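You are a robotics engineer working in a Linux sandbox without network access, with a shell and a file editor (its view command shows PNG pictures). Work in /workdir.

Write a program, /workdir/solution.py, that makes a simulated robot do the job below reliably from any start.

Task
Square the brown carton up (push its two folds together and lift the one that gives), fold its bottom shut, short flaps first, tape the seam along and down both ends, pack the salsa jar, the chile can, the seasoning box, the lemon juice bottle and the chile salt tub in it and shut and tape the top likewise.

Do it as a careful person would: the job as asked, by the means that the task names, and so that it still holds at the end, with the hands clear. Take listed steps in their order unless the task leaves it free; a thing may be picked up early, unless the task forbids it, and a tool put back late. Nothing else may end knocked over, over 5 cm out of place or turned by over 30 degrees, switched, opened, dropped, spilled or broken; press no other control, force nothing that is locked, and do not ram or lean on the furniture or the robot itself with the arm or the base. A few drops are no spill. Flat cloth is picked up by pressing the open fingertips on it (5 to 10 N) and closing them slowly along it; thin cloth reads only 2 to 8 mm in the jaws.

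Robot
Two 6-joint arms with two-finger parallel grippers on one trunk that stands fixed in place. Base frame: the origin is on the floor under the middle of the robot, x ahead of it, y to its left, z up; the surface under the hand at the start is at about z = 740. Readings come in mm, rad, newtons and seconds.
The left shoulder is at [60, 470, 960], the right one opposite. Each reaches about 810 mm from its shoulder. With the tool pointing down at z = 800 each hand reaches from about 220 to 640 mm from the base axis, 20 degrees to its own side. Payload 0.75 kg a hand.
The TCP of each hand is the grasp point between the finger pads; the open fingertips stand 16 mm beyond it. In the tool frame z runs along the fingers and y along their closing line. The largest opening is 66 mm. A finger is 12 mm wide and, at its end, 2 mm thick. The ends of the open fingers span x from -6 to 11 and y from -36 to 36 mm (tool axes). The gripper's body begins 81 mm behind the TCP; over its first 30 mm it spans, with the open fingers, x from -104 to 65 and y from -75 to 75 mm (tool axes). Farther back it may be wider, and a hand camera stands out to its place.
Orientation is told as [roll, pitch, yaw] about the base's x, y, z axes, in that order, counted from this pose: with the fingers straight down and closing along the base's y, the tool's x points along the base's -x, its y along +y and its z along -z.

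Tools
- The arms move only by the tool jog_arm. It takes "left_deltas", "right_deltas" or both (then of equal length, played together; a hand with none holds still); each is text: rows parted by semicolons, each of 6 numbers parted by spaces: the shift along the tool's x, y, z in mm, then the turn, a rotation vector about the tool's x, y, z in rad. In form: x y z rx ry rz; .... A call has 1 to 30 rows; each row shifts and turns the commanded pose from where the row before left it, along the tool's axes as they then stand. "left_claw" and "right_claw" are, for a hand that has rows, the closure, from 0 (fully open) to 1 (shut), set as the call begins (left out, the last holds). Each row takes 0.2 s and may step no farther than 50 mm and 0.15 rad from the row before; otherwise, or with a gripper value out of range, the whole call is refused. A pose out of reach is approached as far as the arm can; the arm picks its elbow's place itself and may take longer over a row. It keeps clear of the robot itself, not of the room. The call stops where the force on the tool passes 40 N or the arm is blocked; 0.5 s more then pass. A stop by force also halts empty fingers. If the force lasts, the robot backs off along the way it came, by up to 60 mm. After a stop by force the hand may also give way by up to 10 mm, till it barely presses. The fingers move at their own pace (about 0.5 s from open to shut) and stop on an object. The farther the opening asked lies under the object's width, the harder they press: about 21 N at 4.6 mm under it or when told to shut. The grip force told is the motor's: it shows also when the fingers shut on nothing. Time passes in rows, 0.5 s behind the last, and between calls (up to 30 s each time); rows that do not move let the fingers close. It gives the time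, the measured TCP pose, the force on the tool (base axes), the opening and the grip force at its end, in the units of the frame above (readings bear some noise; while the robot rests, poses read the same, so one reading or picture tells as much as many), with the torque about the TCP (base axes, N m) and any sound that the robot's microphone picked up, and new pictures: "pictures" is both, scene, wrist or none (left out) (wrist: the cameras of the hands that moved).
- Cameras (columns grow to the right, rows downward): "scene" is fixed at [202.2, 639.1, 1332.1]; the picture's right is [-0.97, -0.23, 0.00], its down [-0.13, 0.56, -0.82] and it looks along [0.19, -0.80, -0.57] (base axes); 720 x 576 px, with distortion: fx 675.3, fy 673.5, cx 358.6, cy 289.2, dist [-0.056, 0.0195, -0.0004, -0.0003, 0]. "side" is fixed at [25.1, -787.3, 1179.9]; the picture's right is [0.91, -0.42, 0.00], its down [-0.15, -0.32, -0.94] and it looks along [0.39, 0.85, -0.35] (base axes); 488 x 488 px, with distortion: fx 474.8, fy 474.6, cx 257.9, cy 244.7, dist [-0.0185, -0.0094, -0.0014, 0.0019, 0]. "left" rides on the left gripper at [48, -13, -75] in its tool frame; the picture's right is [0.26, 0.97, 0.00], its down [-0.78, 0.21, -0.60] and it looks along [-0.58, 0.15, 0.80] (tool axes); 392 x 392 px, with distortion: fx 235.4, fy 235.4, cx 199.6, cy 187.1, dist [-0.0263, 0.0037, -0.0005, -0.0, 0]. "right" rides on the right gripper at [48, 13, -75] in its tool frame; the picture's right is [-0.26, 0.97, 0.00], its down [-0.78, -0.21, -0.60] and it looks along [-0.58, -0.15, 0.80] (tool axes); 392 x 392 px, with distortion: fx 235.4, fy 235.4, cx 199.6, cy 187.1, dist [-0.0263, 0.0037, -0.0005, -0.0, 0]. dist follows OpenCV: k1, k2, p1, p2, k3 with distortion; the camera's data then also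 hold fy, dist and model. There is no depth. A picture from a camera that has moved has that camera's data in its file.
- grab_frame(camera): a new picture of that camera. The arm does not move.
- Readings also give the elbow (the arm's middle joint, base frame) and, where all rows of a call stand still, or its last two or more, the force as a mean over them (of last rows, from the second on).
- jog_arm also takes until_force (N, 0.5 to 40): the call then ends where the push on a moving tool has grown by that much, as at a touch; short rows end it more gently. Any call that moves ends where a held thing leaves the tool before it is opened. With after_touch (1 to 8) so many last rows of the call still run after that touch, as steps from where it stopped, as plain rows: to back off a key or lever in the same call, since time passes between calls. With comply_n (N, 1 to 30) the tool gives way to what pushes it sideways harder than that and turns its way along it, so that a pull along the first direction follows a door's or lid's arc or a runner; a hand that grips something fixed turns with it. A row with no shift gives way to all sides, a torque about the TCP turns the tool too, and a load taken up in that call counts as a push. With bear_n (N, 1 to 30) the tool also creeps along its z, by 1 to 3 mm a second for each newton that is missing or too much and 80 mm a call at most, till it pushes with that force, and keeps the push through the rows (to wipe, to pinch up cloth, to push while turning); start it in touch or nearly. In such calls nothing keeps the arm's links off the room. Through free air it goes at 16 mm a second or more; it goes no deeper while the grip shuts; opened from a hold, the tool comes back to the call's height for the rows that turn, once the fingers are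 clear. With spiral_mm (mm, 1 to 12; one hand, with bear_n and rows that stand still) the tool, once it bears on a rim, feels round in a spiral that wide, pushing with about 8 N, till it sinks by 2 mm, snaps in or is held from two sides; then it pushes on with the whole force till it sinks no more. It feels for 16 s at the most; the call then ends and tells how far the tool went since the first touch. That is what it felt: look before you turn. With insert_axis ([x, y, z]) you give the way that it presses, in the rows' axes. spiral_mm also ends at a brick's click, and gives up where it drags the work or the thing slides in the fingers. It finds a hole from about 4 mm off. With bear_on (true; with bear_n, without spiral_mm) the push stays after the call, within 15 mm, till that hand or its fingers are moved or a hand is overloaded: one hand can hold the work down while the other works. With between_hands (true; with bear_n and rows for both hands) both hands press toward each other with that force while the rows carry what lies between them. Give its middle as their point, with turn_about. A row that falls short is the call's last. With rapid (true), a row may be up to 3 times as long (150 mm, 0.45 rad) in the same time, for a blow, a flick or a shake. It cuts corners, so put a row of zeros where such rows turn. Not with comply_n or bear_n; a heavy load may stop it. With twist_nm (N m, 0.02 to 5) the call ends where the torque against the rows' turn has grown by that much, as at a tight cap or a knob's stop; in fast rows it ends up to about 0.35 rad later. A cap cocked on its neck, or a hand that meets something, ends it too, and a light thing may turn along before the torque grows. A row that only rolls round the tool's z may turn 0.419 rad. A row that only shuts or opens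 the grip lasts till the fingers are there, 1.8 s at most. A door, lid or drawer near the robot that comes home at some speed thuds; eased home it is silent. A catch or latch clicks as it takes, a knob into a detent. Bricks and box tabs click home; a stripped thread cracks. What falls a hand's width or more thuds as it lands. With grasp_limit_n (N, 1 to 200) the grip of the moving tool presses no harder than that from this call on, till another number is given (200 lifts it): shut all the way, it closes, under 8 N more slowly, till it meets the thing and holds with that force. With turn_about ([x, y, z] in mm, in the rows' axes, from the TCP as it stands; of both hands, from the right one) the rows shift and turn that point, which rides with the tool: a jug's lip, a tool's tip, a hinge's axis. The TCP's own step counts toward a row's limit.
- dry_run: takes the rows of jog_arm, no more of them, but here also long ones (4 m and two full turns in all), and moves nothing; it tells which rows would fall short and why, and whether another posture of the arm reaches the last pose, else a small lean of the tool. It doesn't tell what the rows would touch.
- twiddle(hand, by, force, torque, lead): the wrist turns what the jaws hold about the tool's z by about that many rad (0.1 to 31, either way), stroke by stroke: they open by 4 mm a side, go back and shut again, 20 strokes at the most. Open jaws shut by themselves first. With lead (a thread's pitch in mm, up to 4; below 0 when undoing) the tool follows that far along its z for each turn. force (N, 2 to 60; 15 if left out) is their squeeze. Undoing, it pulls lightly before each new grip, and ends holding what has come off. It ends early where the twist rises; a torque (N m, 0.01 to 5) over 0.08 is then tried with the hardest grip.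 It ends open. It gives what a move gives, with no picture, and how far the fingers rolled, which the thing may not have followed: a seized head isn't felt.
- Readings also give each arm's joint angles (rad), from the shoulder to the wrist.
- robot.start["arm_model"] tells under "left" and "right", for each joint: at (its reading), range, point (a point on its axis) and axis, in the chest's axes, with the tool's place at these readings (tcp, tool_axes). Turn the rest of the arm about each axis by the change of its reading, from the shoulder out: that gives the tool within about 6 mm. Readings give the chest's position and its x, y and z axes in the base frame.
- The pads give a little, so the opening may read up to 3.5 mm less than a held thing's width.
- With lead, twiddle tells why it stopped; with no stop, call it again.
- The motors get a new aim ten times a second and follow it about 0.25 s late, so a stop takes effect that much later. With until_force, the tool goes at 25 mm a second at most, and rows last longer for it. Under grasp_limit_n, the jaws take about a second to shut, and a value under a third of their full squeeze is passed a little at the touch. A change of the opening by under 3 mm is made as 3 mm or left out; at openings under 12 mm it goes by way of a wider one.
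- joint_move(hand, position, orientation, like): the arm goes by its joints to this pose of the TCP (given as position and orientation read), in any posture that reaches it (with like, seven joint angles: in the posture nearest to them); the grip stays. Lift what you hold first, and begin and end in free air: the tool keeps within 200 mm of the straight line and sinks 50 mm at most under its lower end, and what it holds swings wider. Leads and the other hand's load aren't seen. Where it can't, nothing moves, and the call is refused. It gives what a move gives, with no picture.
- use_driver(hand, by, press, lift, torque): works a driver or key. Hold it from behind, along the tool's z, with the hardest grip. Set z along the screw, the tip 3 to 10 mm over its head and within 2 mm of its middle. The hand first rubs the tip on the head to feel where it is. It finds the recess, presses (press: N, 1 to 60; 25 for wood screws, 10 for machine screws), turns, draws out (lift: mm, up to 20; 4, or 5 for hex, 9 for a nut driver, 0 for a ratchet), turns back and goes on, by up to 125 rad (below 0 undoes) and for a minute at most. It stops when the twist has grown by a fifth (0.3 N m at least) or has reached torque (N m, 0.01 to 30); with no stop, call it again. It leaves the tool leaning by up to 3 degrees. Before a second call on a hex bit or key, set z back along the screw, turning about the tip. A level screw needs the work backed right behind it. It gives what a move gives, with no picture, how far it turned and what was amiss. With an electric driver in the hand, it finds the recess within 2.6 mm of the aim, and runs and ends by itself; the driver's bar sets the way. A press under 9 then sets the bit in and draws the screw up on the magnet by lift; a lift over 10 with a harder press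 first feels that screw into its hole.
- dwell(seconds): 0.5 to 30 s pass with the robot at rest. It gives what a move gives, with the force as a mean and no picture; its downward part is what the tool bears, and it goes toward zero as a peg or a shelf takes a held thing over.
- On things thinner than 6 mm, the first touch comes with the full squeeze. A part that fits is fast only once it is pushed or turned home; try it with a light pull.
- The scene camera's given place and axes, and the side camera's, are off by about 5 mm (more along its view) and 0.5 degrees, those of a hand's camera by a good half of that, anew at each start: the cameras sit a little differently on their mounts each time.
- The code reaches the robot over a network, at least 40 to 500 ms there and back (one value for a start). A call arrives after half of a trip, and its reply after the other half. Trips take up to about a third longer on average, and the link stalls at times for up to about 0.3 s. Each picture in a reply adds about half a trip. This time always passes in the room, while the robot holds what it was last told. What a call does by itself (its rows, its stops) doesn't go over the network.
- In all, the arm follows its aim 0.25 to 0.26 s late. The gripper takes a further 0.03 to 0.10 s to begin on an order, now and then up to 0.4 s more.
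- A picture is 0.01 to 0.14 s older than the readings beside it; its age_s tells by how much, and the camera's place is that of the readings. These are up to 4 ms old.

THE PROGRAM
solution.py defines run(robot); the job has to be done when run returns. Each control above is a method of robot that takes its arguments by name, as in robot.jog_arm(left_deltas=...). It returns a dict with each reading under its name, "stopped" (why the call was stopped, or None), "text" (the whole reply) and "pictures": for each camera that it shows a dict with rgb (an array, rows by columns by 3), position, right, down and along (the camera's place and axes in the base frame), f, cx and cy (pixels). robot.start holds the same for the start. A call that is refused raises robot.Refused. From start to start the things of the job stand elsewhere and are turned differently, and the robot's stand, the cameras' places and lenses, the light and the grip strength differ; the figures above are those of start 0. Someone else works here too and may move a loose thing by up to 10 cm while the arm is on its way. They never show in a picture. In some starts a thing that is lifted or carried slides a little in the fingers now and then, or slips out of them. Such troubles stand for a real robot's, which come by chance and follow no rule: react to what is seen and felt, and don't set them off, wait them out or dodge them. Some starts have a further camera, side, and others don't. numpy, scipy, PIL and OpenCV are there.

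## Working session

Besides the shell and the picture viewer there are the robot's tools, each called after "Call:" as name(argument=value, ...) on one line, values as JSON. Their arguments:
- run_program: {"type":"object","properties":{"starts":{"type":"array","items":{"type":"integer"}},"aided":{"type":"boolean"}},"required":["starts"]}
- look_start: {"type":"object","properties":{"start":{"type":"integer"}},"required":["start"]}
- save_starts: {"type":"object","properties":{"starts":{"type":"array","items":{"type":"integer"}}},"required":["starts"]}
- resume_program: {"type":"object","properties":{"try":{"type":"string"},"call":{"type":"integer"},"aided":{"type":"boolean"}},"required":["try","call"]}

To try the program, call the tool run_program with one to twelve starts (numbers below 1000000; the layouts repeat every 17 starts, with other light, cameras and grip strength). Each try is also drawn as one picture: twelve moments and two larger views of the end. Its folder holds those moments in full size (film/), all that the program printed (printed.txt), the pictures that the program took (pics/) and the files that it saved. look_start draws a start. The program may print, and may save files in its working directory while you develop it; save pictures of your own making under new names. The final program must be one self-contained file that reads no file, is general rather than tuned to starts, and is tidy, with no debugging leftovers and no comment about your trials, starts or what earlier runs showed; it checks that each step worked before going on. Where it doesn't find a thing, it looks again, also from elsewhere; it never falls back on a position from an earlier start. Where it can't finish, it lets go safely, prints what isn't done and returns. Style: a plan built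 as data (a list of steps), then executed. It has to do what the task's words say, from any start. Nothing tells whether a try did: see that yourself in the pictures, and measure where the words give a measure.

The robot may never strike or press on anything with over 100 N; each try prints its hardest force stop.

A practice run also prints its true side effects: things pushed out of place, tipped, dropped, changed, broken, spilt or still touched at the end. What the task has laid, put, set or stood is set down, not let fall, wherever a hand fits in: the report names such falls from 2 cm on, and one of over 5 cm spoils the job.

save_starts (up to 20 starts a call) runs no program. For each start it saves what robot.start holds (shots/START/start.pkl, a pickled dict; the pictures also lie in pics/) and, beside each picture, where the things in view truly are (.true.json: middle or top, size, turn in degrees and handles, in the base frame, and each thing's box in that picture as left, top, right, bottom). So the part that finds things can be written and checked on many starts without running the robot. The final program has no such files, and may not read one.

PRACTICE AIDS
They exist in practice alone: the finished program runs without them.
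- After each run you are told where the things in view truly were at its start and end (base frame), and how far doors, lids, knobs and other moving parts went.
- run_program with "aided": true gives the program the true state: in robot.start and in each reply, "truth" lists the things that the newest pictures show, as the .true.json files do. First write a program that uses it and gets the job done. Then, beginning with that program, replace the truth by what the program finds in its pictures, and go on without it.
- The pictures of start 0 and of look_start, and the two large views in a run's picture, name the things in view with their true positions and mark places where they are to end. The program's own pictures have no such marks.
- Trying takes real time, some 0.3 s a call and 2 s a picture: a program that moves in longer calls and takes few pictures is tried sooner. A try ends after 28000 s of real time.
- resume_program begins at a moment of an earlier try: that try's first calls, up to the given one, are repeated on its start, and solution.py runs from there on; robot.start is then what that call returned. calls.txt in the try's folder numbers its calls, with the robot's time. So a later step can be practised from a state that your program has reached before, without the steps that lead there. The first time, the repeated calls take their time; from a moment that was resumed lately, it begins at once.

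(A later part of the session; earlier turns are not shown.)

```bash
cd /workdir && cat src/h_job.py src/i_carry.py src/z_plan.py src/y_recover.py
```

```text
class Job:
    """What is known of the things on the table, and the rig that works on them."""

    def __init__(self, robot):
        self.rig = Rig(robot)
        self.arms = self.rig.arms
        self.carton, self.gun, self.groceries = None, tape_gun(), {thing.name: thing for thing in groceries()}
        self.pictures, self.site, self.gun_home, self.taped_end = [], None, None, 0

    def views(self, pictures):
        return [(picture, self.rig.calibration.camera(picture)) for picture in pictures]

    def look(self, station):
        """Pictures by the hands of a station."""
        self.rig.travel(station, claw={hand: 66 for hand in station})
        return [self.rig.picture(hand) for hand in station]

    def rest(self, *hands):
        self.rig.travel({hand: rest_pose(hand) for hand in hands or HANDS})

    def note(self, thing):
        self.rig.things[thing.name] = thing.blocks()

    def believe(self, carton):
        self.carton = carton
        self.rig.things['carton'] = carton.blocks()

    def accept(self, fit):
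        """Believe a fit of the carton if it is good; tells whether it is."""
        good = fit.score() > 0.42 and fit.counts.sum() > 60
        if good:
            self.believe(fit.carton)
        return good

    def viewpoint(self, hand, at, distance=290.0, azimuths=(60, 90, 120), elevations=(55, 68)):
        """A pose near the present one from which a hand's camera sees a point; azimuths count toward its side."""
        rig, found = self.rig, []
        for azimuth, elevation, side in itertools.product(azimuths, elevations, range(0, 360, 45)):
            pose = view_pose(hand, at + distance * mix(heading(-SIDE[hand] * azimuth), UP, elevation), at, heading(side))
            if rig.posture(hand, pose, 0.15) is not None:
                found.append((rig.effort(hand, pose), pose))
        for _, pose in sorted(found, key=lambda one: one[0]):
            if rig.workable(hand, [pose], but=()) > 30:
                return pose
        raise Trouble(f'the {hand} hand cannot get a view')

    def locate(self, pictures, angles, reach, tilt=False):
        """The fit of the carton to pictures; `angles` gives the range of each angle that is not known."""
        views, carton = self.views(pictures), self.carton
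        if reach > 40:
            carton = search(views, carton, reach, 32, 8.0)[0]
        spread = {'x': 10, 'y': 10, 'yaw': 4, **({'z': 5, 'roll': 4, 'pitch': 4} if tilt else {})}
        for attempt in range(2):
            if attempt == 0 and reach:
                carton = search(views, carton, min(reach, 24), 10, 4.0)[0]
            for name, (low, high) in angles.items():
                carton = scan(views, carton, name, np.arange(low, high + 1, 3.0 if name == 'walls' else 4.0))
            fit = Fit(self.rig.calibration, pictures, carton, {**spread, **dict.fromkeys(angles, 6)}).refine()
            carton = fit.carton
            if not angles:
                break
        return fit

    def observe(self, angles=None, hands=HANDS, reach=24, tilt=False, distances=(290, 350), **where):
        """Look at the carton with the hands' cameras and bring what is believed of it up to date."""
        angles, pictures = angles or {}, []
        for distance, reach in zip(distances, (reach, 130)):
            pictures += self.look({hand: self.viewpoint(hand, self.carton.middle, distance, **where) for hand in hands})
            pictures += [self.rig.picture(camera) for camera in self.rig.fixed_cameras if reach > 40]
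            fit = self.locate(pictures, angles, reach, tilt)
            if self.accept(fit):
                return fit
        raise Trouble('the carton is not where it should be')

    def seek(self, thing, near=None, floor=TABLE_Z):
        """Look for a thing again, from ever more places."""
        taken = [block for other in [self.gun, *self.groceries.values()] if other is not thing and other.foot is not None
                 for block in other.blocks()]
        spots = [(430, 200), (430, -150), (560, 200), (560, -150), (280, 280), (300, -330)]
        pictures = [self.rig.picture(camera) for camera in self.rig.fixed_cameras]
        for at in ([] if near is None else [near] * 2) + [np.array([*spot, TABLE_Z]) for spot in spots]:
            hand = 'left' if at[1] > -20 else 'right'
            azimuths = (90, 130, 170) if len(pictures) % 2 else (50, 90, 130)
            pictures += self.look({hand: self.viewpoint(hand, at, 300, azimuths)})
            if any(thing.find(self.views(pictures), z, taken=taken) for z in {floor, TABLE_Z}):
                self.note(thing)
                return
            if hand == 'right':
                self.rest(hand)
        raise Trouble(f'the {thing.name} was not found')


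def mirrored(hand, place, at, side):
    """A view that is given for the left hand, for either hand."""
    flip = np.array([1, -SIDE[hand], 1])
    return view_pose(hand, place * flip, np.array([*at, TABLE_Z]) * flip, heading(side) * flip)


def balance_colours(job):
    """Take each camera's colour cast from how it shows the flat carton."""
    points = job.carton.middle + Block((0, 0, 0), (150, 100, 5)).skin(20) @ job.carton.frame.T
    for camera, cast in job.rig.casts.items():
        tones = [np.empty((0, 3))]
        for picture, pose in job.views(picture for picture in job.pictures if picture.camera == camera):
            pixels, depth = picture.project(points, pose)
            tones.append(picture.sample(picture.tones, pixels[None])[0][picture.shows(pixels, depth)])
        if len(np.vstack(tones)) > 60:
            cast[:] = np.clip(np.median(np.vstack(tones), axis=0)[1:] - [0.24, 0.38], -0.08, 0.08)


def find_flat_carton(job, pictures):
    """The best fit of the flat carton to pictures whose cameras may be some degrees off."""
    guesses = [search([view], flat_carton((350, -60), -90), (130, 200), 48, 8.0) for view in job.views(pictures)]
    guesses.sort(key=lambda guess: -sum(score for other, score in guesses + [guess] if norm(other.middle - guess[0].middle) < 45))
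    fits = []
    for guess, _ in guesses[:3]:
        fits.append(Fit(job.rig.calibration, job.pictures, guess, {'x': 25, 'y': 25, 'yaw': 5}).from_afar())
        if fits[-1].score() > 0.5:
            break
    return max(fits, key=Fit.score)


def survey(job):
    """Look over the table, find the flat carton, and learn from its edges what the readings are off by."""
    rig = job.rig
    rig.things['unknown'] = [Block((450, 0, TABLE_Z), (300, 500, 90)), Block((700, 0, 900), (90, 500, 200))]
    for hand in HANDS:
        rig.anchor(hand)
    job.pictures = job.look({hand: mirrored(hand, (330, 300, 1040), (540, 170), 0) for hand in HANDS})
    over = job.look({hand: mirrored(hand, (250, 170, 1090), (420, 40), 0) for hand in HANDS})
    over += job.look({hand: mirrored(hand, (230, 360, 1070), (370, at), 0) for hand, at in (('left', 200), ('right', 290))})
    fixed = [rig.picture(camera) for camera in rig.fixed_cameras]
    job.pictures += over + fixed
    fit = find_flat_carton(job, over[:2] + fixed)
    require(fit.score() > 0.35, 'the flat carton was not found')
    middle = fit.carton.middle
    for hand in HANDS[::-1]:
        flip = np.array([1, -SIDE[hand], 1])
        for place, side in (((30, 90, 170), 45), ((-90, 90, 170), 0), ((-90, 100, 160), 135), ((30, 90, 160), 225), ((-90, 260, 240), 270)):
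            pose = view_pose(hand, middle + place * flip, middle, heading(side) * flip)
            if (rig.workable(hand, [pose], but=(), room=0.12) or 0) > 20:
                job.pictures += job.look({hand: pose})
    fit = Fit(rig.calibration, job.pictures, fit.carton, {'x': 25, 'y': 25, 'yaw': 5}).from_afar()
    require(fit.score() > 0.45, 'the edges of the flat carton do not fit')
    fit.keep()
    job.believe(fit.carton)
    balance_colours(job)


def find_things(job):
    """Find the tape gun and the groceries."""
    views, taken = job.views(job.pictures), []
    for thing in [job.gun, *job.groceries.values()]:
        if not thing.find(views[:8] if thing is job.gun else views, taken=taken):
            job.seek(thing)
        job.note(thing)
        taken += thing.blocks()
    behind = max(thing.foot[0] for thing in job.groceries.values())
    job.rig.things['unknown'] = [Block((behind + 150, 0, 960), (70, 500, 130)), Block((behind + 130, 0, 800), (70, 500, 60))]
    roll = job.gun.blocks()[1].middle
    job.site = np.array([302.0, np.clip(roll[1] + 410, 95, 140), TABLE_Z])
    job.gun_home, job.pictures = (job.gun.foot, job.gun.yaw), []
def grasps(thing, foot, yaw, leans, tilt=0):
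    """Poses that hold an upright thing from above. A lean above 0 has the camera low; a tilt has one finger low."""
    closings = (yaw + 90, yaw - 90) if thing.period else range(0, 360, 20)
    return [(foot + (thing.height - thing.depth) * UP - 16 * bool(thing.period) * heading(closing + 90),
             axes(mix(-UP, -heading(closing + 90), lean), y=heading(closing)) @ about(0, rad(tilt)))
            for closing in closings for lean in leans]


def sighting(pose):
    """The pose short of a grasp from which the hand's camera sees the whole thing."""
    return shifted(raised(pose, 25.0), np.array([25.0, 0, -70, 0, 0.22, 0]))


def best_grasp(job, thing, hands=HANDS, leans=(-48, -40, -32, -22, -11, 0, 11, 22, 35, 48), tilts=((0,), (-9, 9), (-15, 15))):
    """The hand and pose that take a thing with the most room around, and that room; None if it is out of reach."""
    rig, found = job.rig, []
    hands = [hand for hand in hands if thing.foot[2] != LEDGE_Z or SIDE[hand] * thing.foot[1] < 60]
    for some in tilts:
        poses = [pose for tilt in some for pose in grasps(thing, thing.foot, thing.yaw, leans, tilt)]
        for hand, pose in itertools.product(hands, poses):
            if rig.posture(hand, pose, 0.15) is not None:
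                room = rig.workable(hand, [sighting(pose), backed(pose, 48), pose, raised(pose, 60)], but=(thing.name, 'table', 'carton' if job.carton.angles['walls'] < 20 else ''), room=0.12)
                cost = 1.5 * rig.effort(hand, pose) + 20 * (1 + pose[1][2, 2]) + 4 * (SIDE[hand] * thing.foot[1] > 0)
                found += [] if room is None else [(min(room, 16) - cost, hand, pose, room)]
        if found:
            return max(found, key=lambda one: one[0])[1:]
    return None


def pick(job, thing, choose):
    """Take a thing in the grasp that `choose` gives, looking at it last thing before. Returns the hand."""
    rig = job.rig
    for attempt in range(5):
        choice = choose()
        require(choice, f'the {thing.name} is out of reach')
        hand, pose = choice[:2]
        arm, before, yaw = job.arms[hand], thing.foot, thing.yaw
        if norm(job.arms[OTHER[hand]].pose[0] - pose[0]) < 300:
            job.rest(OTHER[hand])
        if not thing.find(job.views(job.look({hand: sighting(pose)})), before[2], near=before):
            job.seek(thing, before, before[2])
            continue
        job.note(thing)
        swing = wrap(thing.yaw - yaw, 180)
        if norm(thing.foot - before) > 12 or abs(swing) > 12:
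            continue
        pose = pose[0] + thing.foot - before, about(2, rad(swing)) @ pose[1]
        rig.go({hand: backed(pose, 48)})
        rig.settle(hand, within=1.5)
        rig.go({hand: pose}, step=14)
        rig.claw({hand: 0}, rows=3, grasp_limit_n=thing.squeeze)
        if abs(arm.gap - thing.grip + 2) < 7:
            place, frame = arm.pose
            frame = axes(cross(frame[:, 0], cross(UP, frame[:, 0]) * np.sign(frame[:, 1] @ cross(UP, frame[:, 0]))), x=frame[:, 0])
            thing.hold = (thing.foot - place) @ frame, frame.T @ about(2, rad(thing.yaw))
            arm.carry([solid.moved(*thing.hold) for solid in thing.solids])
            del rig.things[thing.name]
            return hand
        rig.go({hand: pose}, {hand: pose}, {hand: backed(pose, 90)}, claw={hand: 66})
    raise Trouble(f'the {thing.name} could not be taken')


def carried_to(thing, foot, yaw):
    """The tool's pose that stands a held thing upright at a place."""
    frame = about(2, rad(yaw)) @ thing.hold[1].T
    return foot - frame @ thing.hold[0], frame


def holds(job, hand, thing):
    """Whether a hand still has a thing; if not, it is looked for where it fell."""
    arm = job.arms[hand]
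    if arm.gap > thing.grip - 14:
        return True
    arm.carry([])
    job.rig.shift({hand: 40.0}, claw={hand: 66}, grasp_limit_n=200)
    under = level(arm.pose[0]) + TABLE_Z * UP
    job.seek(thing, under, LEDGE_Z)
    return False


def lifts(job, hand, thing):
    job.rig.shift({hand: 30.0}, step=12)
    return holds(job, hand, thing)


def put(job, hand, thing, foot, yaw, gap=66.0, away=None):
    """Set a held thing down from just above its place, and leave it."""
    rig, pose = job.rig, carried_to(thing, foot, yaw)
    rig.go({hand: raised(pose, 14.0)}, step=22)
    rig.go({hand: pose}, step=5, push={hand: -2.0 * UP})
    rig.go({hand: pose}, claw={hand: gap})
    thing.foot, thing.yaw = foot, yaw
    job.arms[hand].carry([])
    rig.go({hand: away or backed(pose, 70)}, step=25, grasp_limit_n=200)
    job.note(thing)


def parking_place(job, hand, thing):
    """A free place on the ledge beside the robot, and the yaw that a held thing is to have there."""
    rig, found = job.rig, []
    others = [other.foot for other in job.groceries.values() if other is not thing]
    for x, y, swing in itertools.product((105, 15, -75), range(190, 331, 35), range(-180, 180, 30)):
        foot = np.array([x, -SIDE[hand] * y, LEDGE_Z])
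        pose = carried_to(thing, foot, thing.yaw + swing)
        if all(norm(level(foot - other)) > 88 for other in others) and rig.posture(hand, pose, 0.2) is not None:
            found.append((rig.effort(hand, pose) + abs(x - 105) / 200, foot, thing.yaw + swing, pose))
    for _, foot, yaw, pose in sorted(found, key=lambda one: one[0]):
        if (rig.workable(hand, [raised(pose, 30.0), pose, backed(pose, 70)], but=('ledge',), room=0.15) or 0) > 12:
            return foot, yaw
    raise Trouble(f'there is no room to put the {thing.name} aside')


def work_space(job):
    """Blocks that the carton and the hands will pass through."""
    start, end = job.carton, flat_carton(job.site + 70 * heading(-90), -90)
    sweep = [Block(start.middle + (end.middle - start.middle) * k, (190, 140, 50),
                   about(2, rad(-90 + (1 - k) * wrap(bearing(start.frame[:, 0]) + 90)))) for k in np.linspace(0, 1, 5)]
    return sweep + [Block(job.site + [0, -60, 0], (140, 280, 100)), Block(job.site + [160, 0, 0], (85, 95, 100))]


def set_aside(job, hand, thing):
    """Carry a thing that a hand has taken to the ledge."""
    if lifts(job, hand, thing):
        foot, yaw = parking_place(job, hand, thing)
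        job.rig.travel({hand: raised(carried_to(thing, foot, yaw), 30.0)}, pace=0.85)
        if holds(job, hand, thing):
            put(job, hand, thing, foot, yaw)


def park(job, thing):
    set_aside(job, pick(job, thing, lambda: best_grasp(job, thing)), thing)


def clear_table(job):
    """Put the groceries that stand in the way on the ledge."""
    space = work_space(job)
    for attempt in range(9):
        options = {thing: best_grasp(job, thing) for thing in job.groceries.values() if thing.foot[2] == TABLE_Z
                   and min(block.distance(part.skin(12)).min() for block in space for part in thing.blocks()) < 0}
        if not options:
            return
        park(job, max(options, key=lambda one: min(options[one][2], 14) - one.foot[0] / 200 if options[one] else -99))
    raise Trouble('the table could not be cleared')
PLAN = [
    ('find the carton', survey),
    ('find the tape gun and the groceries', find_things),
    ('make room on the table', clear_table),
    ('slide the flat carton into place', straighten),
    ('lift the right fold', start_fold),
    ('push the folds together', push_folds),
    ('square the carton up', square_up),
    ('stand the carton bottom up', stand_up),
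    ('fold the short bottom flaps', fold_short_flaps),
    ('start the long bottom flaps', start_long_flaps),
    ('fold the long bottom flaps', fold_long_flaps),
    ('tape half of the bottom', tape_half),
    ('turn the carton round', turn_round),
    ('tape the other half of the bottom', tape_half),
    ('turn the carton over', turn_over),
    ('spread the top flaps', spread_flaps),
    ('pack the salsa jar', pack, 'salsa jar'),
    ('pack the chile can', pack, 'chile can'),
    ('pack the seasoning box', pack, 'seasoning box'),
    ('pack the lemon juice bottle', pack, 'lemon juice bottle'),
    ('pack the chile salt tub', pack, 'chile salt tub'),
    ('fold the short top flaps', fold_short_top_flaps),
    ('fold the far top flap over them', fork_far_flap),
    ('fold the long top flaps', fold_long_flaps),
    ('tape half of the top', tape_half),
    ('turn the carton round', turn_round),
    ('tape the other half of the top', tape_half),
]


def perform(job, name, action, *arguments):
    """Do one step, taking it up afresh when it goes wrong; tells whether it was done."""
    for attempt in range(3):
        try:
            if attempt:
                take_stock(job)
            action(job, *arguments)
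            return True
        except (Trouble, job.rig.robot.Refused, ValueError) as trouble:
            print(f'Trouble in the step "{name}": {trouble}')
            withdraw(job)
    return False


def run(robot):
    job = Job(robot)
    for number, step in enumerate(PLAN):
        if not perform(job, *step):
            print('Not done:', '; '.join(name for name, *_ in PLAN[number:]))
            return
    withdraw(job)
    print('The carton is packed, shut and taped.')
def let_go(job, hand):
    """Lower whatever a hand grips until it rests, open the fingers and draw the hand back."""
    rig, arm = job.rig, job.arms[hand]
    if arm.grip > 4 and arm.gap > 1.5:
        lowest = arm.points(arm.joints, arm.gap)[:, 2].min()
        for depth in np.linspace(lowest - TABLE_Z, 0, 5)[:-1]:
            if rig.joint_path(hand, line(arm.target, raised(arm.pose, -depth))):
                rig.go({hand: raised(arm.pose, -depth)}, step=5, until_force=8)
                break
        rig.claw({hand: min(arm.gap + 25, 66)})
    arm.carry([])
    for back, up in ((35, 70), (35, 30), (0, 70), (35, 0), (0, 30)):
        way = [backed(arm.pose, back), raised(backed(arm.pose, back), float(up))]
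        if arm.pose[0][2] < 1000 and rig.joint_path(hand, line(arm.target, way[0]) + line(*way)):
            rig.go(*[{hand: pose} for pose in way], step=12, grasp_limit_n=200)
            return


def free_hand(job, hand):
    """Put away what a hand carries."""
    for thing in [job.gun, *job.groceries.values()]:
        if job.arms[hand].cargo and thing.name not in job.rig.things:
            lay_gun(job) if thing is job.gun else set_aside(job, hand, thing)


def withdraw(job):
    """Get both hands empty and clear of the work, as far as can be."""
    for hand in sorted(HANDS, key=lambda hand: bool(job.arms[hand].cargo)):
        for action in (free_hand, let_go):
            with contextlib.suppress(Trouble, job.rig.robot.Refused):
                action(job, hand)
    for hand in sorted(HANDS, key=lambda hand: SIDE[hand] * job.arms[hand].pose[0][1], reverse=True):
        with contextlib.suppress(Trouble, job.rig.robot.Refused):
            job.rest(hand)
            job.rig.anchor(hand)


def take_stock(job):
    """Find again what a step that went wrong may have moved."""
    if job.site is None:
        return
    for thing in [job.gun, *job.groceries.values()]:
        if thing.name not in job.rig.things:
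            job.seek(thing, thing.foot, thing.foot[2])
    carton = job.carton
    if abs(carton.frame[2, 1]) < 0.5:
        job.observe({'walls': (2, 100)}, reach=60)
    else:
        _, along, far = standing(carton)
        flaps = [flap for flap in upper_flaps(carton, far) + upper_flaps(carton, along) if carton.angles[flap] < 80]
        job.observe(dict.fromkeys(flaps, (-60, 92)), reach=60)
```

```bash
cd /workdir && cat src/k_fold.py src/m_turn.py src/o_shut.py; cat solution.py; cat dev/harness.py
```

```text
BENCH = np.array([312.0, 0.0, 0.0])


def standing(carton):
    """The middle of a standing carton, and the ways along its seam to the right and across it to the far side."""
    along = unit(level(carton.frame[:, 0]))
    along = along * -np.sign(along[1])
    return carton.middle, along, cross(UP, along)


def right_end(carton):
    """Which way along its own x a standing carton's right end lies."""
    return -np.sign(carton.frame[1, 0])


def upper_flap(carton, toward):
    """The name of the flap at the upper end of the wall that faces some way."""
    wall = WALLS[int(np.argmax(carton.plates()[1][:4, :, 2] @ toward))]
    return f"{wall} {'top' if carton.frame[2, 1] > 0 else 'bottom'}"


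def upper_flaps(carton, way):
    return [upper_flap(carton, side * way) for side in (-1, 1)]


def stand_up(job):
    """Take the lying carton by its upper bottom flap and stand it on its top flaps."""
    rig, arm = job.rig, job.arms['right']
    for attempt in range(3):
        _, along, far = front_wall(job.carton)
        pinch, walls = job.carton.plates()[0][2] - 93 * far, job.carton.angles['walls']
        goal = Carton(np.array([305.0, -40.0, TABLE_Z + 123.5]), axes(AHEAD, x=heading(-90)), job.carton.angles)
        end = goal.plates()[0][2] + 93 * UP

        def frame(pitch, along):
            far = cross(UP, along)
            return axes(mix(mix(far, -UP, pitch), -along, 25), y=-mix(UP, far, pitch))

        first, last = frame(25, along), frame(90, heading(-90))
        lifted, top = pinch + 90 * far + 90 * UP, level(end) + 1025 * UP
        rig.travel({'left': rest_pose('left'), 'right': backed(tip_at(pinch, first), 62)}, claw={'right': 66}, within=3)
        rig.go({'right': tip_at(pinch, first)}, step=15)
        rig.claw({'right': 0}, rows=2)
        if arm.gap > 1.0:
            rig.go({'right': tip_at(lifted, first)}, {'right': tip_at(level(lifted + top) / 2 + 1025 * UP, frame(55, heading(-90)))},
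                   {'right': tip_at(top, last)}, {'right': tip_at(end + 14 * UP, last)}, step=16, swing=0.08)
            rig.go({'right': tip_at(end - 2 * UP, last)}, step=5)
            job.believe(goal)
        rig.claw({'right': 50})
        rig.go({'right': backed(arm.target, 65)}, step=20)
        job.observe({'walls': (walls - 15, walls + 15)})
        if job.carton.frame[2, 1] < -0.9:
            return
    raise Trouble('the carton could not be stood up')


def straddling(carton, corner, style, off, rise=0.0):
    """Open fingertips on either side of an upright corner of the carton, so far off it."""
    lean, camera = style
    along = unit(level(carton.frame[:, 0]))
    sides = np.array([along, cross(UP, along)])
    out = corner @ sides / np.sqrt(2)
    point = carton.middle + (corner * [108.7, 73.7]) @ sides + (off - 24) * out + (24 + rise) * UP
    return tip_at(point, axes(mix(-UP, -out, lean), x=camera * out))


def slide(job, swing):
    """Cage the standing carton by two opposite corners, slide it to the bench and turn it by so many degrees."""
    rig, shift = job.rig, level(BENCH - job.carton.middle)
    stages = [job.carton.changed({'yaw': swing * share, 'x': shift[0] * share, 'y': shift[1] * share}) for share in np.linspace(0, 1, 7)]
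    shut = min(job.carton.angles[flap] for flap in long_flaps(job.carton).values()) > 70

    def way(corner, style):
        first, last = stages[0], stages[-1]
        return ([straddling(first, corner, style, 45, 45), straddling(first, corner, style, 14)]
                + [straddling(stage, corner, style, -4) for stage in stages]
                + [straddling(last, corner, style, 14), straddling(last, corner, style, 45, 45)])

    def best_way(hand, corner):
        ways = [way(corner, style) for style in itertools.product((28, 40) if shut else (50, 60), (-1, 1))]
        rooms = [min(rig.workable(hand, poses, 54, ['carton']) or -100, 25) - rig.effort(hand, poses[0]) / 2
                 if rig.posture(hand, poses[0]) is not None else -100 for poses in ways]
        return max(rooms), ways[int(np.argmax(rooms))]

    choices = []
    for corner in np.array(list(itertools.product((-1, 1), repeat=2))):
        leftward = straddling(stages[3], corner, (0, 1), 0)[0][1] - stages[3].middle[1]
        if leftward > 45:
            (left, first), (right, second) = best_way('left', corner), best_way('right', -corner)
            choices.append((min(left, right) + leftward / 20, [dict(zip(HANDS, poses)) for poses in zip(first, second)]))
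    room, stations = max(choices, key=lambda choice: choice[0])
    require(room > -10, 'the corners of the carton are out of reach')
    rig.travel(stations[0], claw=dict.fromkeys(HANDS, 54))
    rig.go(stations[1], step=14)
    rig.go(stations[2], *stations[2:-2], step=9)
    rig.go(*stations[-2:], step=16)
    job.believe(stages[-1])
    job.observe()


def centre(job, end=None):
    """Bring the standing carton to the bench with its seam across, and with a given end or the nearest at the right."""
    end = end or right_end(job.carton)
    for attempt in range(6):
        swing = wrap(-90 - bearing(end * job.carton.frame[:, 0]))
        if np.abs((BENCH - job.carton.middle)[:2] / [30, 60]).max() < 1 and abs(swing) < 9:
            return
        slide(job, swing if abs(swing) < 110 else swing % 360 / 2 if abs(swing) > 150 else swing / 2)
    raise Trouble('the carton could not be slid into place')


def turn_round(job):
    """Turn the standing carton until the end that has no tape yet is at the right."""
    centre(job, -job.taped_end)


def tucking(carton, inward, height, lean, gap=66.0):
    """Both hands' inner fingertips, so far inside the short walls and so high over the short flaps' hinges."""
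    middle, along, far = standing(carton)
    station = {}
    for hand, side in SIDE.items():
        frame = leaning(-side * along, lean, -far)
        point = middle + side * (105 - inward) * along + (49 + height) * UP
        station[hand] = tip_at(point, frame, np.sign(frame[:, 1] @ along) * -side * (gap / 2 + 1))
    return station


def fold_short_flaps(job):
    """Push the short flaps into the empty carton and crease them against their walls, so that they stay shut."""
    rig = job.rig
    for attempt in range(3):
        carton = job.carton
        flaps = upper_flaps(carton, standing(carton)[1])
        way = [(-25, 60, 35), (5, 56, 35), (25, 50, 32), (42, 33, 28), (48, 5, 25), (46, -15, 25), (42, -30, 25)]
        rig.travel(tucking(carton, -25, 105, 35), claw=dict.fromkeys(HANDS, 66), within=4)
        rig.go(*[tucking(carton, *point) for point in way], step=10)
        for gap in (54, 42, 29):
            rig.go(tucking(carton, 42 - 0.9 * (66 - gap), -30 - 0.2 * (66 - gap), 25, gap), step=6, claw=dict.fromkeys(HANDS, gap))
        rig.go(tucking(carton, 42, -30, 25), step=8, claw=dict.fromkeys(HANDS, 66))
        rig.go(tucking(carton, 46, 5, 25), tucking(carton, 46, 100, 25), step=14)
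        job.believe(carton.changed({'walls': 89 - carton.angles['walls'], **dict(zip('xy', (carton.angles['walls'] - 89) * -1.2 * carton.frame[:2, 0]))})
                    .set(dict.fromkeys(flaps, 94.0)))
        job.observe({'walls': (75, 100), **dict.fromkeys(flaps, (20, 120))})
        if min(job.carton.angles[flap] for flap in flaps) > 78:
            return
    raise Trouble('the short flaps do not stay down')


def on_long_flap(carton, hand, angle, radius, off=0.0):
    """A point on the long flap that a hand works on (the right one has the far flap), and the way along that flap."""
    middle, _, far = standing(carton)
    out = SIDE[hand] * far
    away = mix(UP, -out, angle)
    return middle + 53 * UP + 71.5 * out + radius * away + off * mix(out, UP, angle), away


def pinching(carton, hand, angle, back=0.0):
    """A hand's grip on the corner of its long flap."""
    (point, away), side = on_long_flap(carton, hand, angle, 54), SIDE[hand] * standing(carton)[1]
    return backed(tip_at(point + 74 * side, axes(mix(-away, -side, 55), x=SIDE[hand] * away)), back)


def long_flaps(carton):
    return dict(zip(HANDS, upper_flaps(carton, standing(carton)[2])))


def start_long_flaps(job):
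    """Roll the long flaps inward by their corners, so that they keep a slant."""
    rig = job.rig
    for attempt in range(3):
        carton, flaps = job.carton, long_flaps(job.carton)
        begin = {hand: min(carton.angles[flaps[hand]], 35) for hand in HANDS}

        def grips(angle, share=1.0, back=0.0):
            return {hand: pinching(carton, hand, begin[hand] + (angle - begin[hand]) * share, back) for hand in HANDS}

        rig.travel(grips(0, 0, 65), claw=dict.fromkeys(HANDS, 50), within=3)
        rig.go(grips(0, 0), step=16)
        rig.claw(dict.fromkeys(HANDS, 0), rows=2)
        rig.go(grips(54, 0.35), grips(54, 0.7), grips(54), grips(54), grips(30), step=8, swing=0.08)
        rig.claw(dict.fromkeys(HANDS, 30))
        rig.go(grips(27, 1, 70), step=16)
        job.believe(carton.set(dict.fromkeys(flaps.values(), 25.0)))
        job.observe(dict.fromkeys(flaps.values(), (-12, 60)))
        if min(job.carton.angles[flap] for flap in flaps.values()) > 16:
            return
    raise Trouble('the long flaps could not be started')


def creasing(carton, hand, angle, off=7.0):
    """A hand's shut fingertips on the outside of its long flap."""
    _, along, far = standing(carton)
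    point = on_long_flap(carton, hand, angle, 55, off)[0] + 8 * SIDE[hand] * along
    return tip_at(point, leaning(-SIDE[hand] * along, 41, -far))


def fold_long_flaps(job):
    """Press both long flaps down, so that they stay half shut; if the near one stands upright, the far one goes first."""
    rig = job.rig
    for attempt in range(3):
        carton, flaps, far = job.carton, long_flaps(job.carton), standing(job.carton)[2]
        begin = {hand: carton.angles[flaps[hand]] for hand in HANDS}
        rig.travel({hand: raised(creasing(carton, hand, begin[hand], 20), 40.0) for hand in HANDS}, claw=dict.fromkeys(HANDS, 0), within=2.5)
        rig.go(*[{hand: creasing(carton, hand, begin[hand], off) for hand in HANDS} for off in (20, 7)], step=12)
        lead = 0 if begin['left'] > 15 else 80
        for angle in (-10, 20, 42, 60, 76, 91)[0 if lead else 2:]:
            angles = {'left': max(angle, begin['left']), 'right': np.clip(angle + lead, begin['right'], 91)}
            rig.go({hand: creasing(carton, hand, angles[hand]) for hand in HANDS}, step=5,
                   push={hand: -9.0 * (angles[hand] > 15) * mix(SIDE[hand] * far, UP, angles[hand]) for hand in HANDS})
        rig.shift({hand: 75 * UP + 35 * SIDE[hand] * far for hand in HANDS}, step=14)
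        job.believe(carton.set(dict.fromkeys(flaps.values(), 50.0)))
        job.observe(dict.fromkeys(flaps.values(), (0, 85)))
        if min(job.carton.angles[flap] for flap in flaps.values()) > 40:
            return
    raise Trouble('the long flaps do not stay folded')


def holding(carton, at, height, across=0.0):
    """The left hand's open fingertips on either side of the seam."""
    middle, along, far = standing(carton)
    return tip_at(middle + at * along + across * far + (56 + height) * UP, leaning(along, 35, along))


def hold_shut(job):
    """Press both long flaps down with the left hand, which stays there."""
    rig, carton = job.rig, job.carton
    rig.travel({'left': holding(carton, -72, 75)}, claw={'left': 66}, within=2.5)
    rig.go({'left': holding(carton, -72, 30)}, step=12)
    rig.go({'left': holding(carton, -72, 4)}, step=6, push={'left': -16.0 * UP})
    shorts = {flap: max(carton.angles[flap], 91.0) for flap in upper_flaps(carton, standing(carton)[1])}
    job.believe(carton.set({**shorts, **dict.fromkeys(long_flaps(carton).values(), 90.0)}))
def clasping(point, along, roll, off):
    """A grip on the carton's short walls: the right fingertips are a pivot, the left ones have rolled it so far."""
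    far = cross(UP, along)
    return {'left': tip_at(point - (109 + off) * along, axes(along, x=-mix(far, -UP, roll))),
            'right': tip_at(point + (110 + off) * along, leaning(-along, 66, -far))}


def turn_over(job):
    """Clasp the empty carton between both hands, roll it half a turn and set it down on its bottom."""
    rig, right = job.rig, heading(-90)
    goal = BENCH + (TABLE_Z + 57.0) * UP
    for attempt in range(3):
        carton, (middle, along, _) = job.carton, standing(job.carton)
        first, last = middle - 34 * UP, goal + 34 * UP
        squeeze = {hand: -5.0 * SIDE[hand] * along for hand in HANDS}
        rig.travel(clasping(first + 45 * UP, along, 0, 32), claw={'left': 40, 'right': 0})
        rig.go(clasping(first, along, 0, 12), step=14)
        rig.settle(*HANDS, within=2.5)
        rig.go(clasping(first, along, 0, -7), step=5, push=squeeze)
        way = [clasping(level(first + (last - first) * k / 6) + 890 * UP, unit(along + (right - along) * k / 6), 30 * k, -7) for k in range(7)]
        rig.go(*way, clasping(last + 14 * UP, right, 180, -7), step=12, swing=0.1, push=squeeze)
        rig.go(clasping(last - 4 * UP, right, 180, -7), step=5, push=squeeze)
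        rig.go(clasping(last, right, 180, 16), clasping(last + 70 * UP, right, 180, 40), step=14)
        job.believe(Carton(goal, turn(np.pi * right) @ about(2, rad(-90 - bearing(along))) @ carton.frame, carton.angles))
        job.observe(dict.fromkeys(FLAPS[4:], (-12, 12)))
        if job.carton.frame[2, 1] > 0.9:
            return
    raise Trouble('the carton could not be turned over')
def fold_short_top_flaps(job):
    """Fold the spread short flaps in, down to the groceries; they spring half way back."""
    rig = job.rig
    for attempt in range(3):
        centre(job)
        carton = job.carton
        flaps = upper_flaps(carton, standing(carton)[1])
        way = [(-78, 28), (-45, 34), (-15, 53), (25, 50), (42, 33), (50, 8), (50, -3), (50, -3), (50, 8), (40, 100)]
        rig.travel(tucking(carton, -85, 75, 32, 0), claw=dict.fromkeys(HANDS, 0), within=4)
        rig.go(*[tucking(carton, *point, 32, 0) for point in way], step=11)
        job.believe(carton.set(dict.fromkeys(flaps, 38.0)))
        job.observe(dict.fromkeys(flaps, (-50, 90)))
        if min(job.carton.angles[flap] for flap in flaps) > 22:
            return
    raise Trouble('the short top flaps do not stay folded')


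def forking(carton, inward, height, across, roll):
    """Both hands astride the far long flap: the inner fingertips so far inside the short walls, over their hinges and
    inside the far wall, the outer ones rolled up by so many degrees."""
    middle, along, far = standing(carton)
    station = {}
    for hand, side in SIDE.items():
        flat = leaning(-side * along, 55, UP)
        frame = axes(flat[:, 2], x=mix(flat[:, 0], -far, roll))
        point = middle + side * (105 - inward) * along + (49 + height) * UP + (70 - across) * far
        station[hand] = tip_at(point, frame, -34 * np.sign(frame[:, 1] @ far))
    return station


def fork_far_flap(job):
    """Hold each short flap down with one finger while the other finger folds the far long flap over it."""
    rig = job.rig
    for attempt in range(3):
        centre(job)
        carton, flaps = job.carton, long_flaps(job.carton)
        shorts = upper_flaps(carton, standing(carton)[1])
        rig.travel(forking(carton, 5, 82, 51, 8), claw=dict.fromkeys(HANDS, 66), within=2.5)
        rig.go(forking(carton, 24, 42, 51, 8), forking(carton, 38, 22, 51, 8), step=12)
        for height, across, roll in ((1, 51, 12), (1, 51, 45), (1, 52, 68), (11, 72, 52), (8, 96, 35), (6, 111, 15), (1, 112, 4)):
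            rig.go(forking(carton, 44, height, across, roll), step=7, push=dict.fromkeys(HANDS, -4.0 * UP))
        rig.go(forking(carton, 36, 32, 100, 30), forking(carton, 20, 90, 85, 30), step=12)
        job.believe(carton.set({**dict.fromkeys(shorts, 86.0), flaps['right']: 48.0}))
        job.observe({**dict.fromkeys(shorts, (30, 92)), **dict.fromkeys(flaps.values(), (-12, 70))})
        if job.carton.angles[flaps['right']] > 25:
            return
    raise Trouble('the far top flap could not be folded over the short ones')
import sys; sys.path.insert(0,'/workdir/dev')
from harness import *
def run(robot):
    job,k=begin(robot); rig=job.rig
    steps(job,k)
"""dev runner: runs PLAN steps, saves the job after each step for resumes, logs truth"""
import sys,types,pickle,glob,time,resource,traceback,os
import numpy as np
resource.setrlimit(resource.RLIMIT_CPU,(900,900))
B=types.ModuleType('built'); sys.modules['built']=B
for _f in sorted(glob.glob('/workdir/src/*.py')): exec(compile(open(_f).read(),_f,'exec'),B.__dict__)
globals().update({k:v for k,v in B.__dict__.items() if not k.startswith('__')})
np.set_printoptions(precision=1,suppress=True,linewidth=220)
f0=lambda a:','.join('%.0f'%x for x in np.ravel(a))
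class Proxy:
    def __init__(s,robot): s.robot=robot; s.start=s.last=robot.start; s.Refused=robot.Refused; s.T={}; s.fresh={}; s.log=[]
    def __getattr__(s,n):
        if n.startswith('__'): raise AttributeError(n)
        def call(**k):
            r=getattr(s.robot,n)(**k); s.last=r if 'time_s' in r else s.last
            if n=='grab_frame': s.fresh={t['name']:t for t in r.get('truth') or []}; s.T.update(s.fresh)
            if r.get('stopped'): print('  STOP',r['time_s'],r['stopped'][:150])
            for l in r.get('text','').split('\n'):
                if ('heard' in l and l.replace('rip','').replace('snap','').strip(' ,')!='heard:') or 'short' in l: print('  ',r['time_s'],l[:150])
            s.log.append((n,k,{a:b for a,b in r.items() if a not in('pictures','text')})); return r
        return call
SEEN=[]; _pic=B.Rig.picture
def _keep(s,camera): p=_pic(s,camera); p.time=s.robot.last['time_s']; p.truth=dict(s.robot.fresh); p.pose=s.calibration.camera(p); SEEN.append(p); return p
B.Rig.picture=_keep
def key(r): return np.r_[r['time_s']/1.5,np.r_[r['left_joint angles'],r['right_joint angles']]/.01]
def save(job,k):
    P=job.rig.robot; job.rig.robot=None
    if type(P.robot).__name__!='Fake':
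        pickle.dump((job,k,P.T),open('job_%07.1f.pkl'%P.last['time_s'],'wb')); np.save('job_%07.1f.npy'%P.last['time_s'],key(P.last)); pickle.dump(P.log,open('log.pkl','wb')); pickle.dump(SEEN,open('seen_%07.1f.pkl'%P.last['time_s'],'wb')); SEEN.clear()
    job.rig.robot=P
B.Picture.__getstate__=lambda s:{k:v for k,v in s.__dict__.items() if k!='tones'}
def _set(s,d):
    s.__dict__.update(d); l=np.log(cv2.GaussianBlur(s.rgb.astype(np.float32),(0,0),0.8)+10); s.tones=np.dstack([l.mean(-1),l[...,0]-l[...,1],l[...,1]-l[...,2]])
B.Picture.__setstate__=_set
def load(run,t=None):
    fs=sorted(glob.glob(f'/workdir/runs/{run}*/job_*.pkl')); f=fs[-1] if t is None else min(fs,key=lambda f:abs(float(f[-11:-4])-t))
    return pickle.load(open(f,'rb'))
B.Arm.cargo=[]; B.Arm.point=np.zeros(3)
def begin(robot):
    P=Proxy(robot)
    if 'job' in vars(robot): job,k,P.T=robot.job
    elif robot.start['time_s']==0: return B.Job(P),0
    else:
        d,f=min((np.abs(np.load(f)-key(robot.start)).max(),f) for f in sorted(glob.glob('/workdir/runs/*/job_*.npy'))[::-1]); print('state',f[14:],'%.1f'%d); assert d<2
        job,k,P.T=pickle.load(open(f[:-3]+'pkl','rb'))
    for t in B.groceries(): g=job.groceries[t.name]; g.grip,g.depth,g.parts,g.squeeze=t.grip,t.depth,t.parts,t.squeeze; job.gun.squeeze=200
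    job.rig.robot=P; job.rig.note(robot.start); job.__dict__.setdefault('taped_end',0); return job,k
def truth(job,tag='',cam=None):
    P=job.rig.robot
    if cam: P.grab_frame(camera=cam)
    T=P.fresh; c=T.get('brown carton'); o=f"{tag} t={P.last['time_s']:.0f} "
    if c: o+=f"C {f0(c['centre'])} y{c['yaw']:.0f} t{c['tilt']} "
    w=[180-t['now'] if 'back' in n else t['now'] for n,t in T.items() if n.endswith('wall')]
    if w: o+='a=%.0f'%w[0]
    o+=''.join(f" {''.join(x[0] for x in n.split()[2:4]).upper()}={t['now']:.0f}" for n,t in sorted(T.items()) if 'flap' in n and abs(t['now'])>2.5 and not('bottom' in n and c and c['centre'][2]<815 and t['now']>85))
    if c and c['centre'][2]>785 and c['centre'][2]<815:
        for n in job.groceries:
            t=T.get(n)
            if t and norm(level(np.array(t['centre'])-c['centre']))<150: o+=f" {n.split()[-1]} {f0(t['centre'])}"+(f" t{t['tilt']}" if t.get('tilt',0)>2 else '')
    for h in getattr(job,'watch',()):
        a=job.arms[h]
        if a.pose[0][2]<1010: o+=f" |{h[0]} tip {f0(a.tip())} d{f0(a.target[0]-a.pose[0])} F{f0(a.force)} g{a.gap:.0f}"
    print(o)
def belief(job):
    c=job.carton
    if c is not None: print('   b',f0(c.plates()[0][0]),'y%.0f'%bearing(c.frame[:,0]),'a=%.0f'%c.angles['walls'],' '.join(f"{''.join(x[0] for x in n.split()).upper()}={a:.0f}" for n,a in sorted(c.angles.items()) if n!='walls' and abs(a)>2.5 and not('bottom' in n and c.frame[2,1]>.5)))
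def where(): return ''.join(l[:150].strip()+' / ' for l in traceback.format_exc().splitlines()[3:] if l.strip().startswith('File') and 'a_math' not in l).replace('File "/workdir/src/','').replace('", line ',':').replace('.py','')
def loud(fn):
    def f(job,*a):
        try: fn(job,*a)
        except Exception: print('  !!',where()); truth(job,'  !!','scene'); belief(job); raise
    return f
_acc=B.Job.accept
def _accept(s,fit):
    ok=_acc(s,fit); P=s.rig.robot
    if type(P.robot).__name__!='Fake' and (not ok or fit.score()<.5): print(f"  fit t={P.last['time_s']:.0f} {fit.score():.2f} n{fit.counts.sum():.0f}",ok)
    return ok
B.Job.accept=_accept
_tp=B.taped
def _taped(job,p): ok=_tp(job,p); ok or print('  not taped'); return ok
B.taped=_taped
def steps(job,k,last=99,retry=False):
    P=job.rig.robot
    for i in range(k,min(last+1,len(B.PLAN))):
        name,fn,*a=B.PLAN[i]; c0=time.process_time(); t0=P.last['time_s']
        try: assert B.perform(job,name,loud(fn),*a) if retry else fn(job,*a) is None
        except Exception: print('FAILED',i,name); print(where(),traceback.format_exc().splitlines()[-1][:130]); save(job,i); truth(job,'','scene'); belief(job); return False
        P.grab_frame(camera='scene'); save(job,i+1); truth(job,f"== {i} ({P.last['time_s']-t0:.0f}s) {P.last['time_s']}"); i in(1,2) or 15<i<21 or belief(job)
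    return True
def trace(job,hands='lr',cam='scene'):
    "truth after every Rig.go"
    go=B.Rig.go; job.watch=[h for h in HANDS if h[0] in hands]
    def g(s,*a,**k):
        r=go(s,*a,**k); truth(job,'  L%d'%[f.lineno for f in traceback.extract_stack() if 'f_rig' not in f.filename][-2],cam); return r
    B.Rig.go=g
def gun_truth(job):
    P=job.rig.robot; g=P.fresh.get('red tape gun')
    if not g or not g.get('handles'): return None
    c=np.array(g['centre']); d=np.array(g['handles'][0])-c; p,R=job.arms['right'].pose
    z=-R[:,0]; e=unit(-d); z=unit(z-e*(z@e)); f=np.cross(z,e); a=np.arctan2(16.9,93.8)
    x=e*np.cos(a)-f*np.sin(a); Rg=np.column_stack([x,np.cross(z,x),z]); return c+Rg@[141.5,-50.5,0],Rg
def gun_st(job,tag,cam='scene'):
    P=job.rig.robot; r=P.grab_frame(camera=cam); G=gun_truth(job); a=job.arms['right']; p,R=a.pose; T=P.T
    from PIL import Image; Image.fromarray(r['pictures'][cam]['rgb']).save(tag+'.png')
    Mt=(np.array(T['brown carton']['centre'])+T['brown carton back wall']['centre'])/2; ut=heading(T['brown carton']['yaw']); ut*=-np.sign(ut[1])
    M,u,v=B.standing(job.carton); o,F=job.gun.hold; d=p+R@(o+F@B.GUN_ROLLER)-M
    s=f"{tag} t={P.last['time_s']:.0f} bel {f0([d@u,d@v,d[2]-55])}"
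    if G: d=G[0]-Mt; s+=f" true {f0([d@ut,d@cross(UP,ut),d[2]-55])} n{np.degrees(np.arctan2(-G[1][2,1],-G[1][2,0])):.0f}"
    s+=f" M {f0(Mt)} y{T['brown carton']['yaw']:.0f} "+' '.join(f"{t['now']:.0f}" for n,t in sorted(T.items()) if 'flap' in n and abs(t['now'])>5 and ('front' in n or 'back' in n))
    job.gerr=(G[0]-Mt)-(p+R@(o+F@B.GUN_ROLLER)-M) if G else np.zeros(3)
    print(s,'d',f0(a.target[0]-p),'F',f0(a.force),'g%.1f'%a.gap,[(n,t.get('centre'),t.get('size')) for n,t in P.fresh.items() if 'tape' in n and 'gun' not in n] or '')
```

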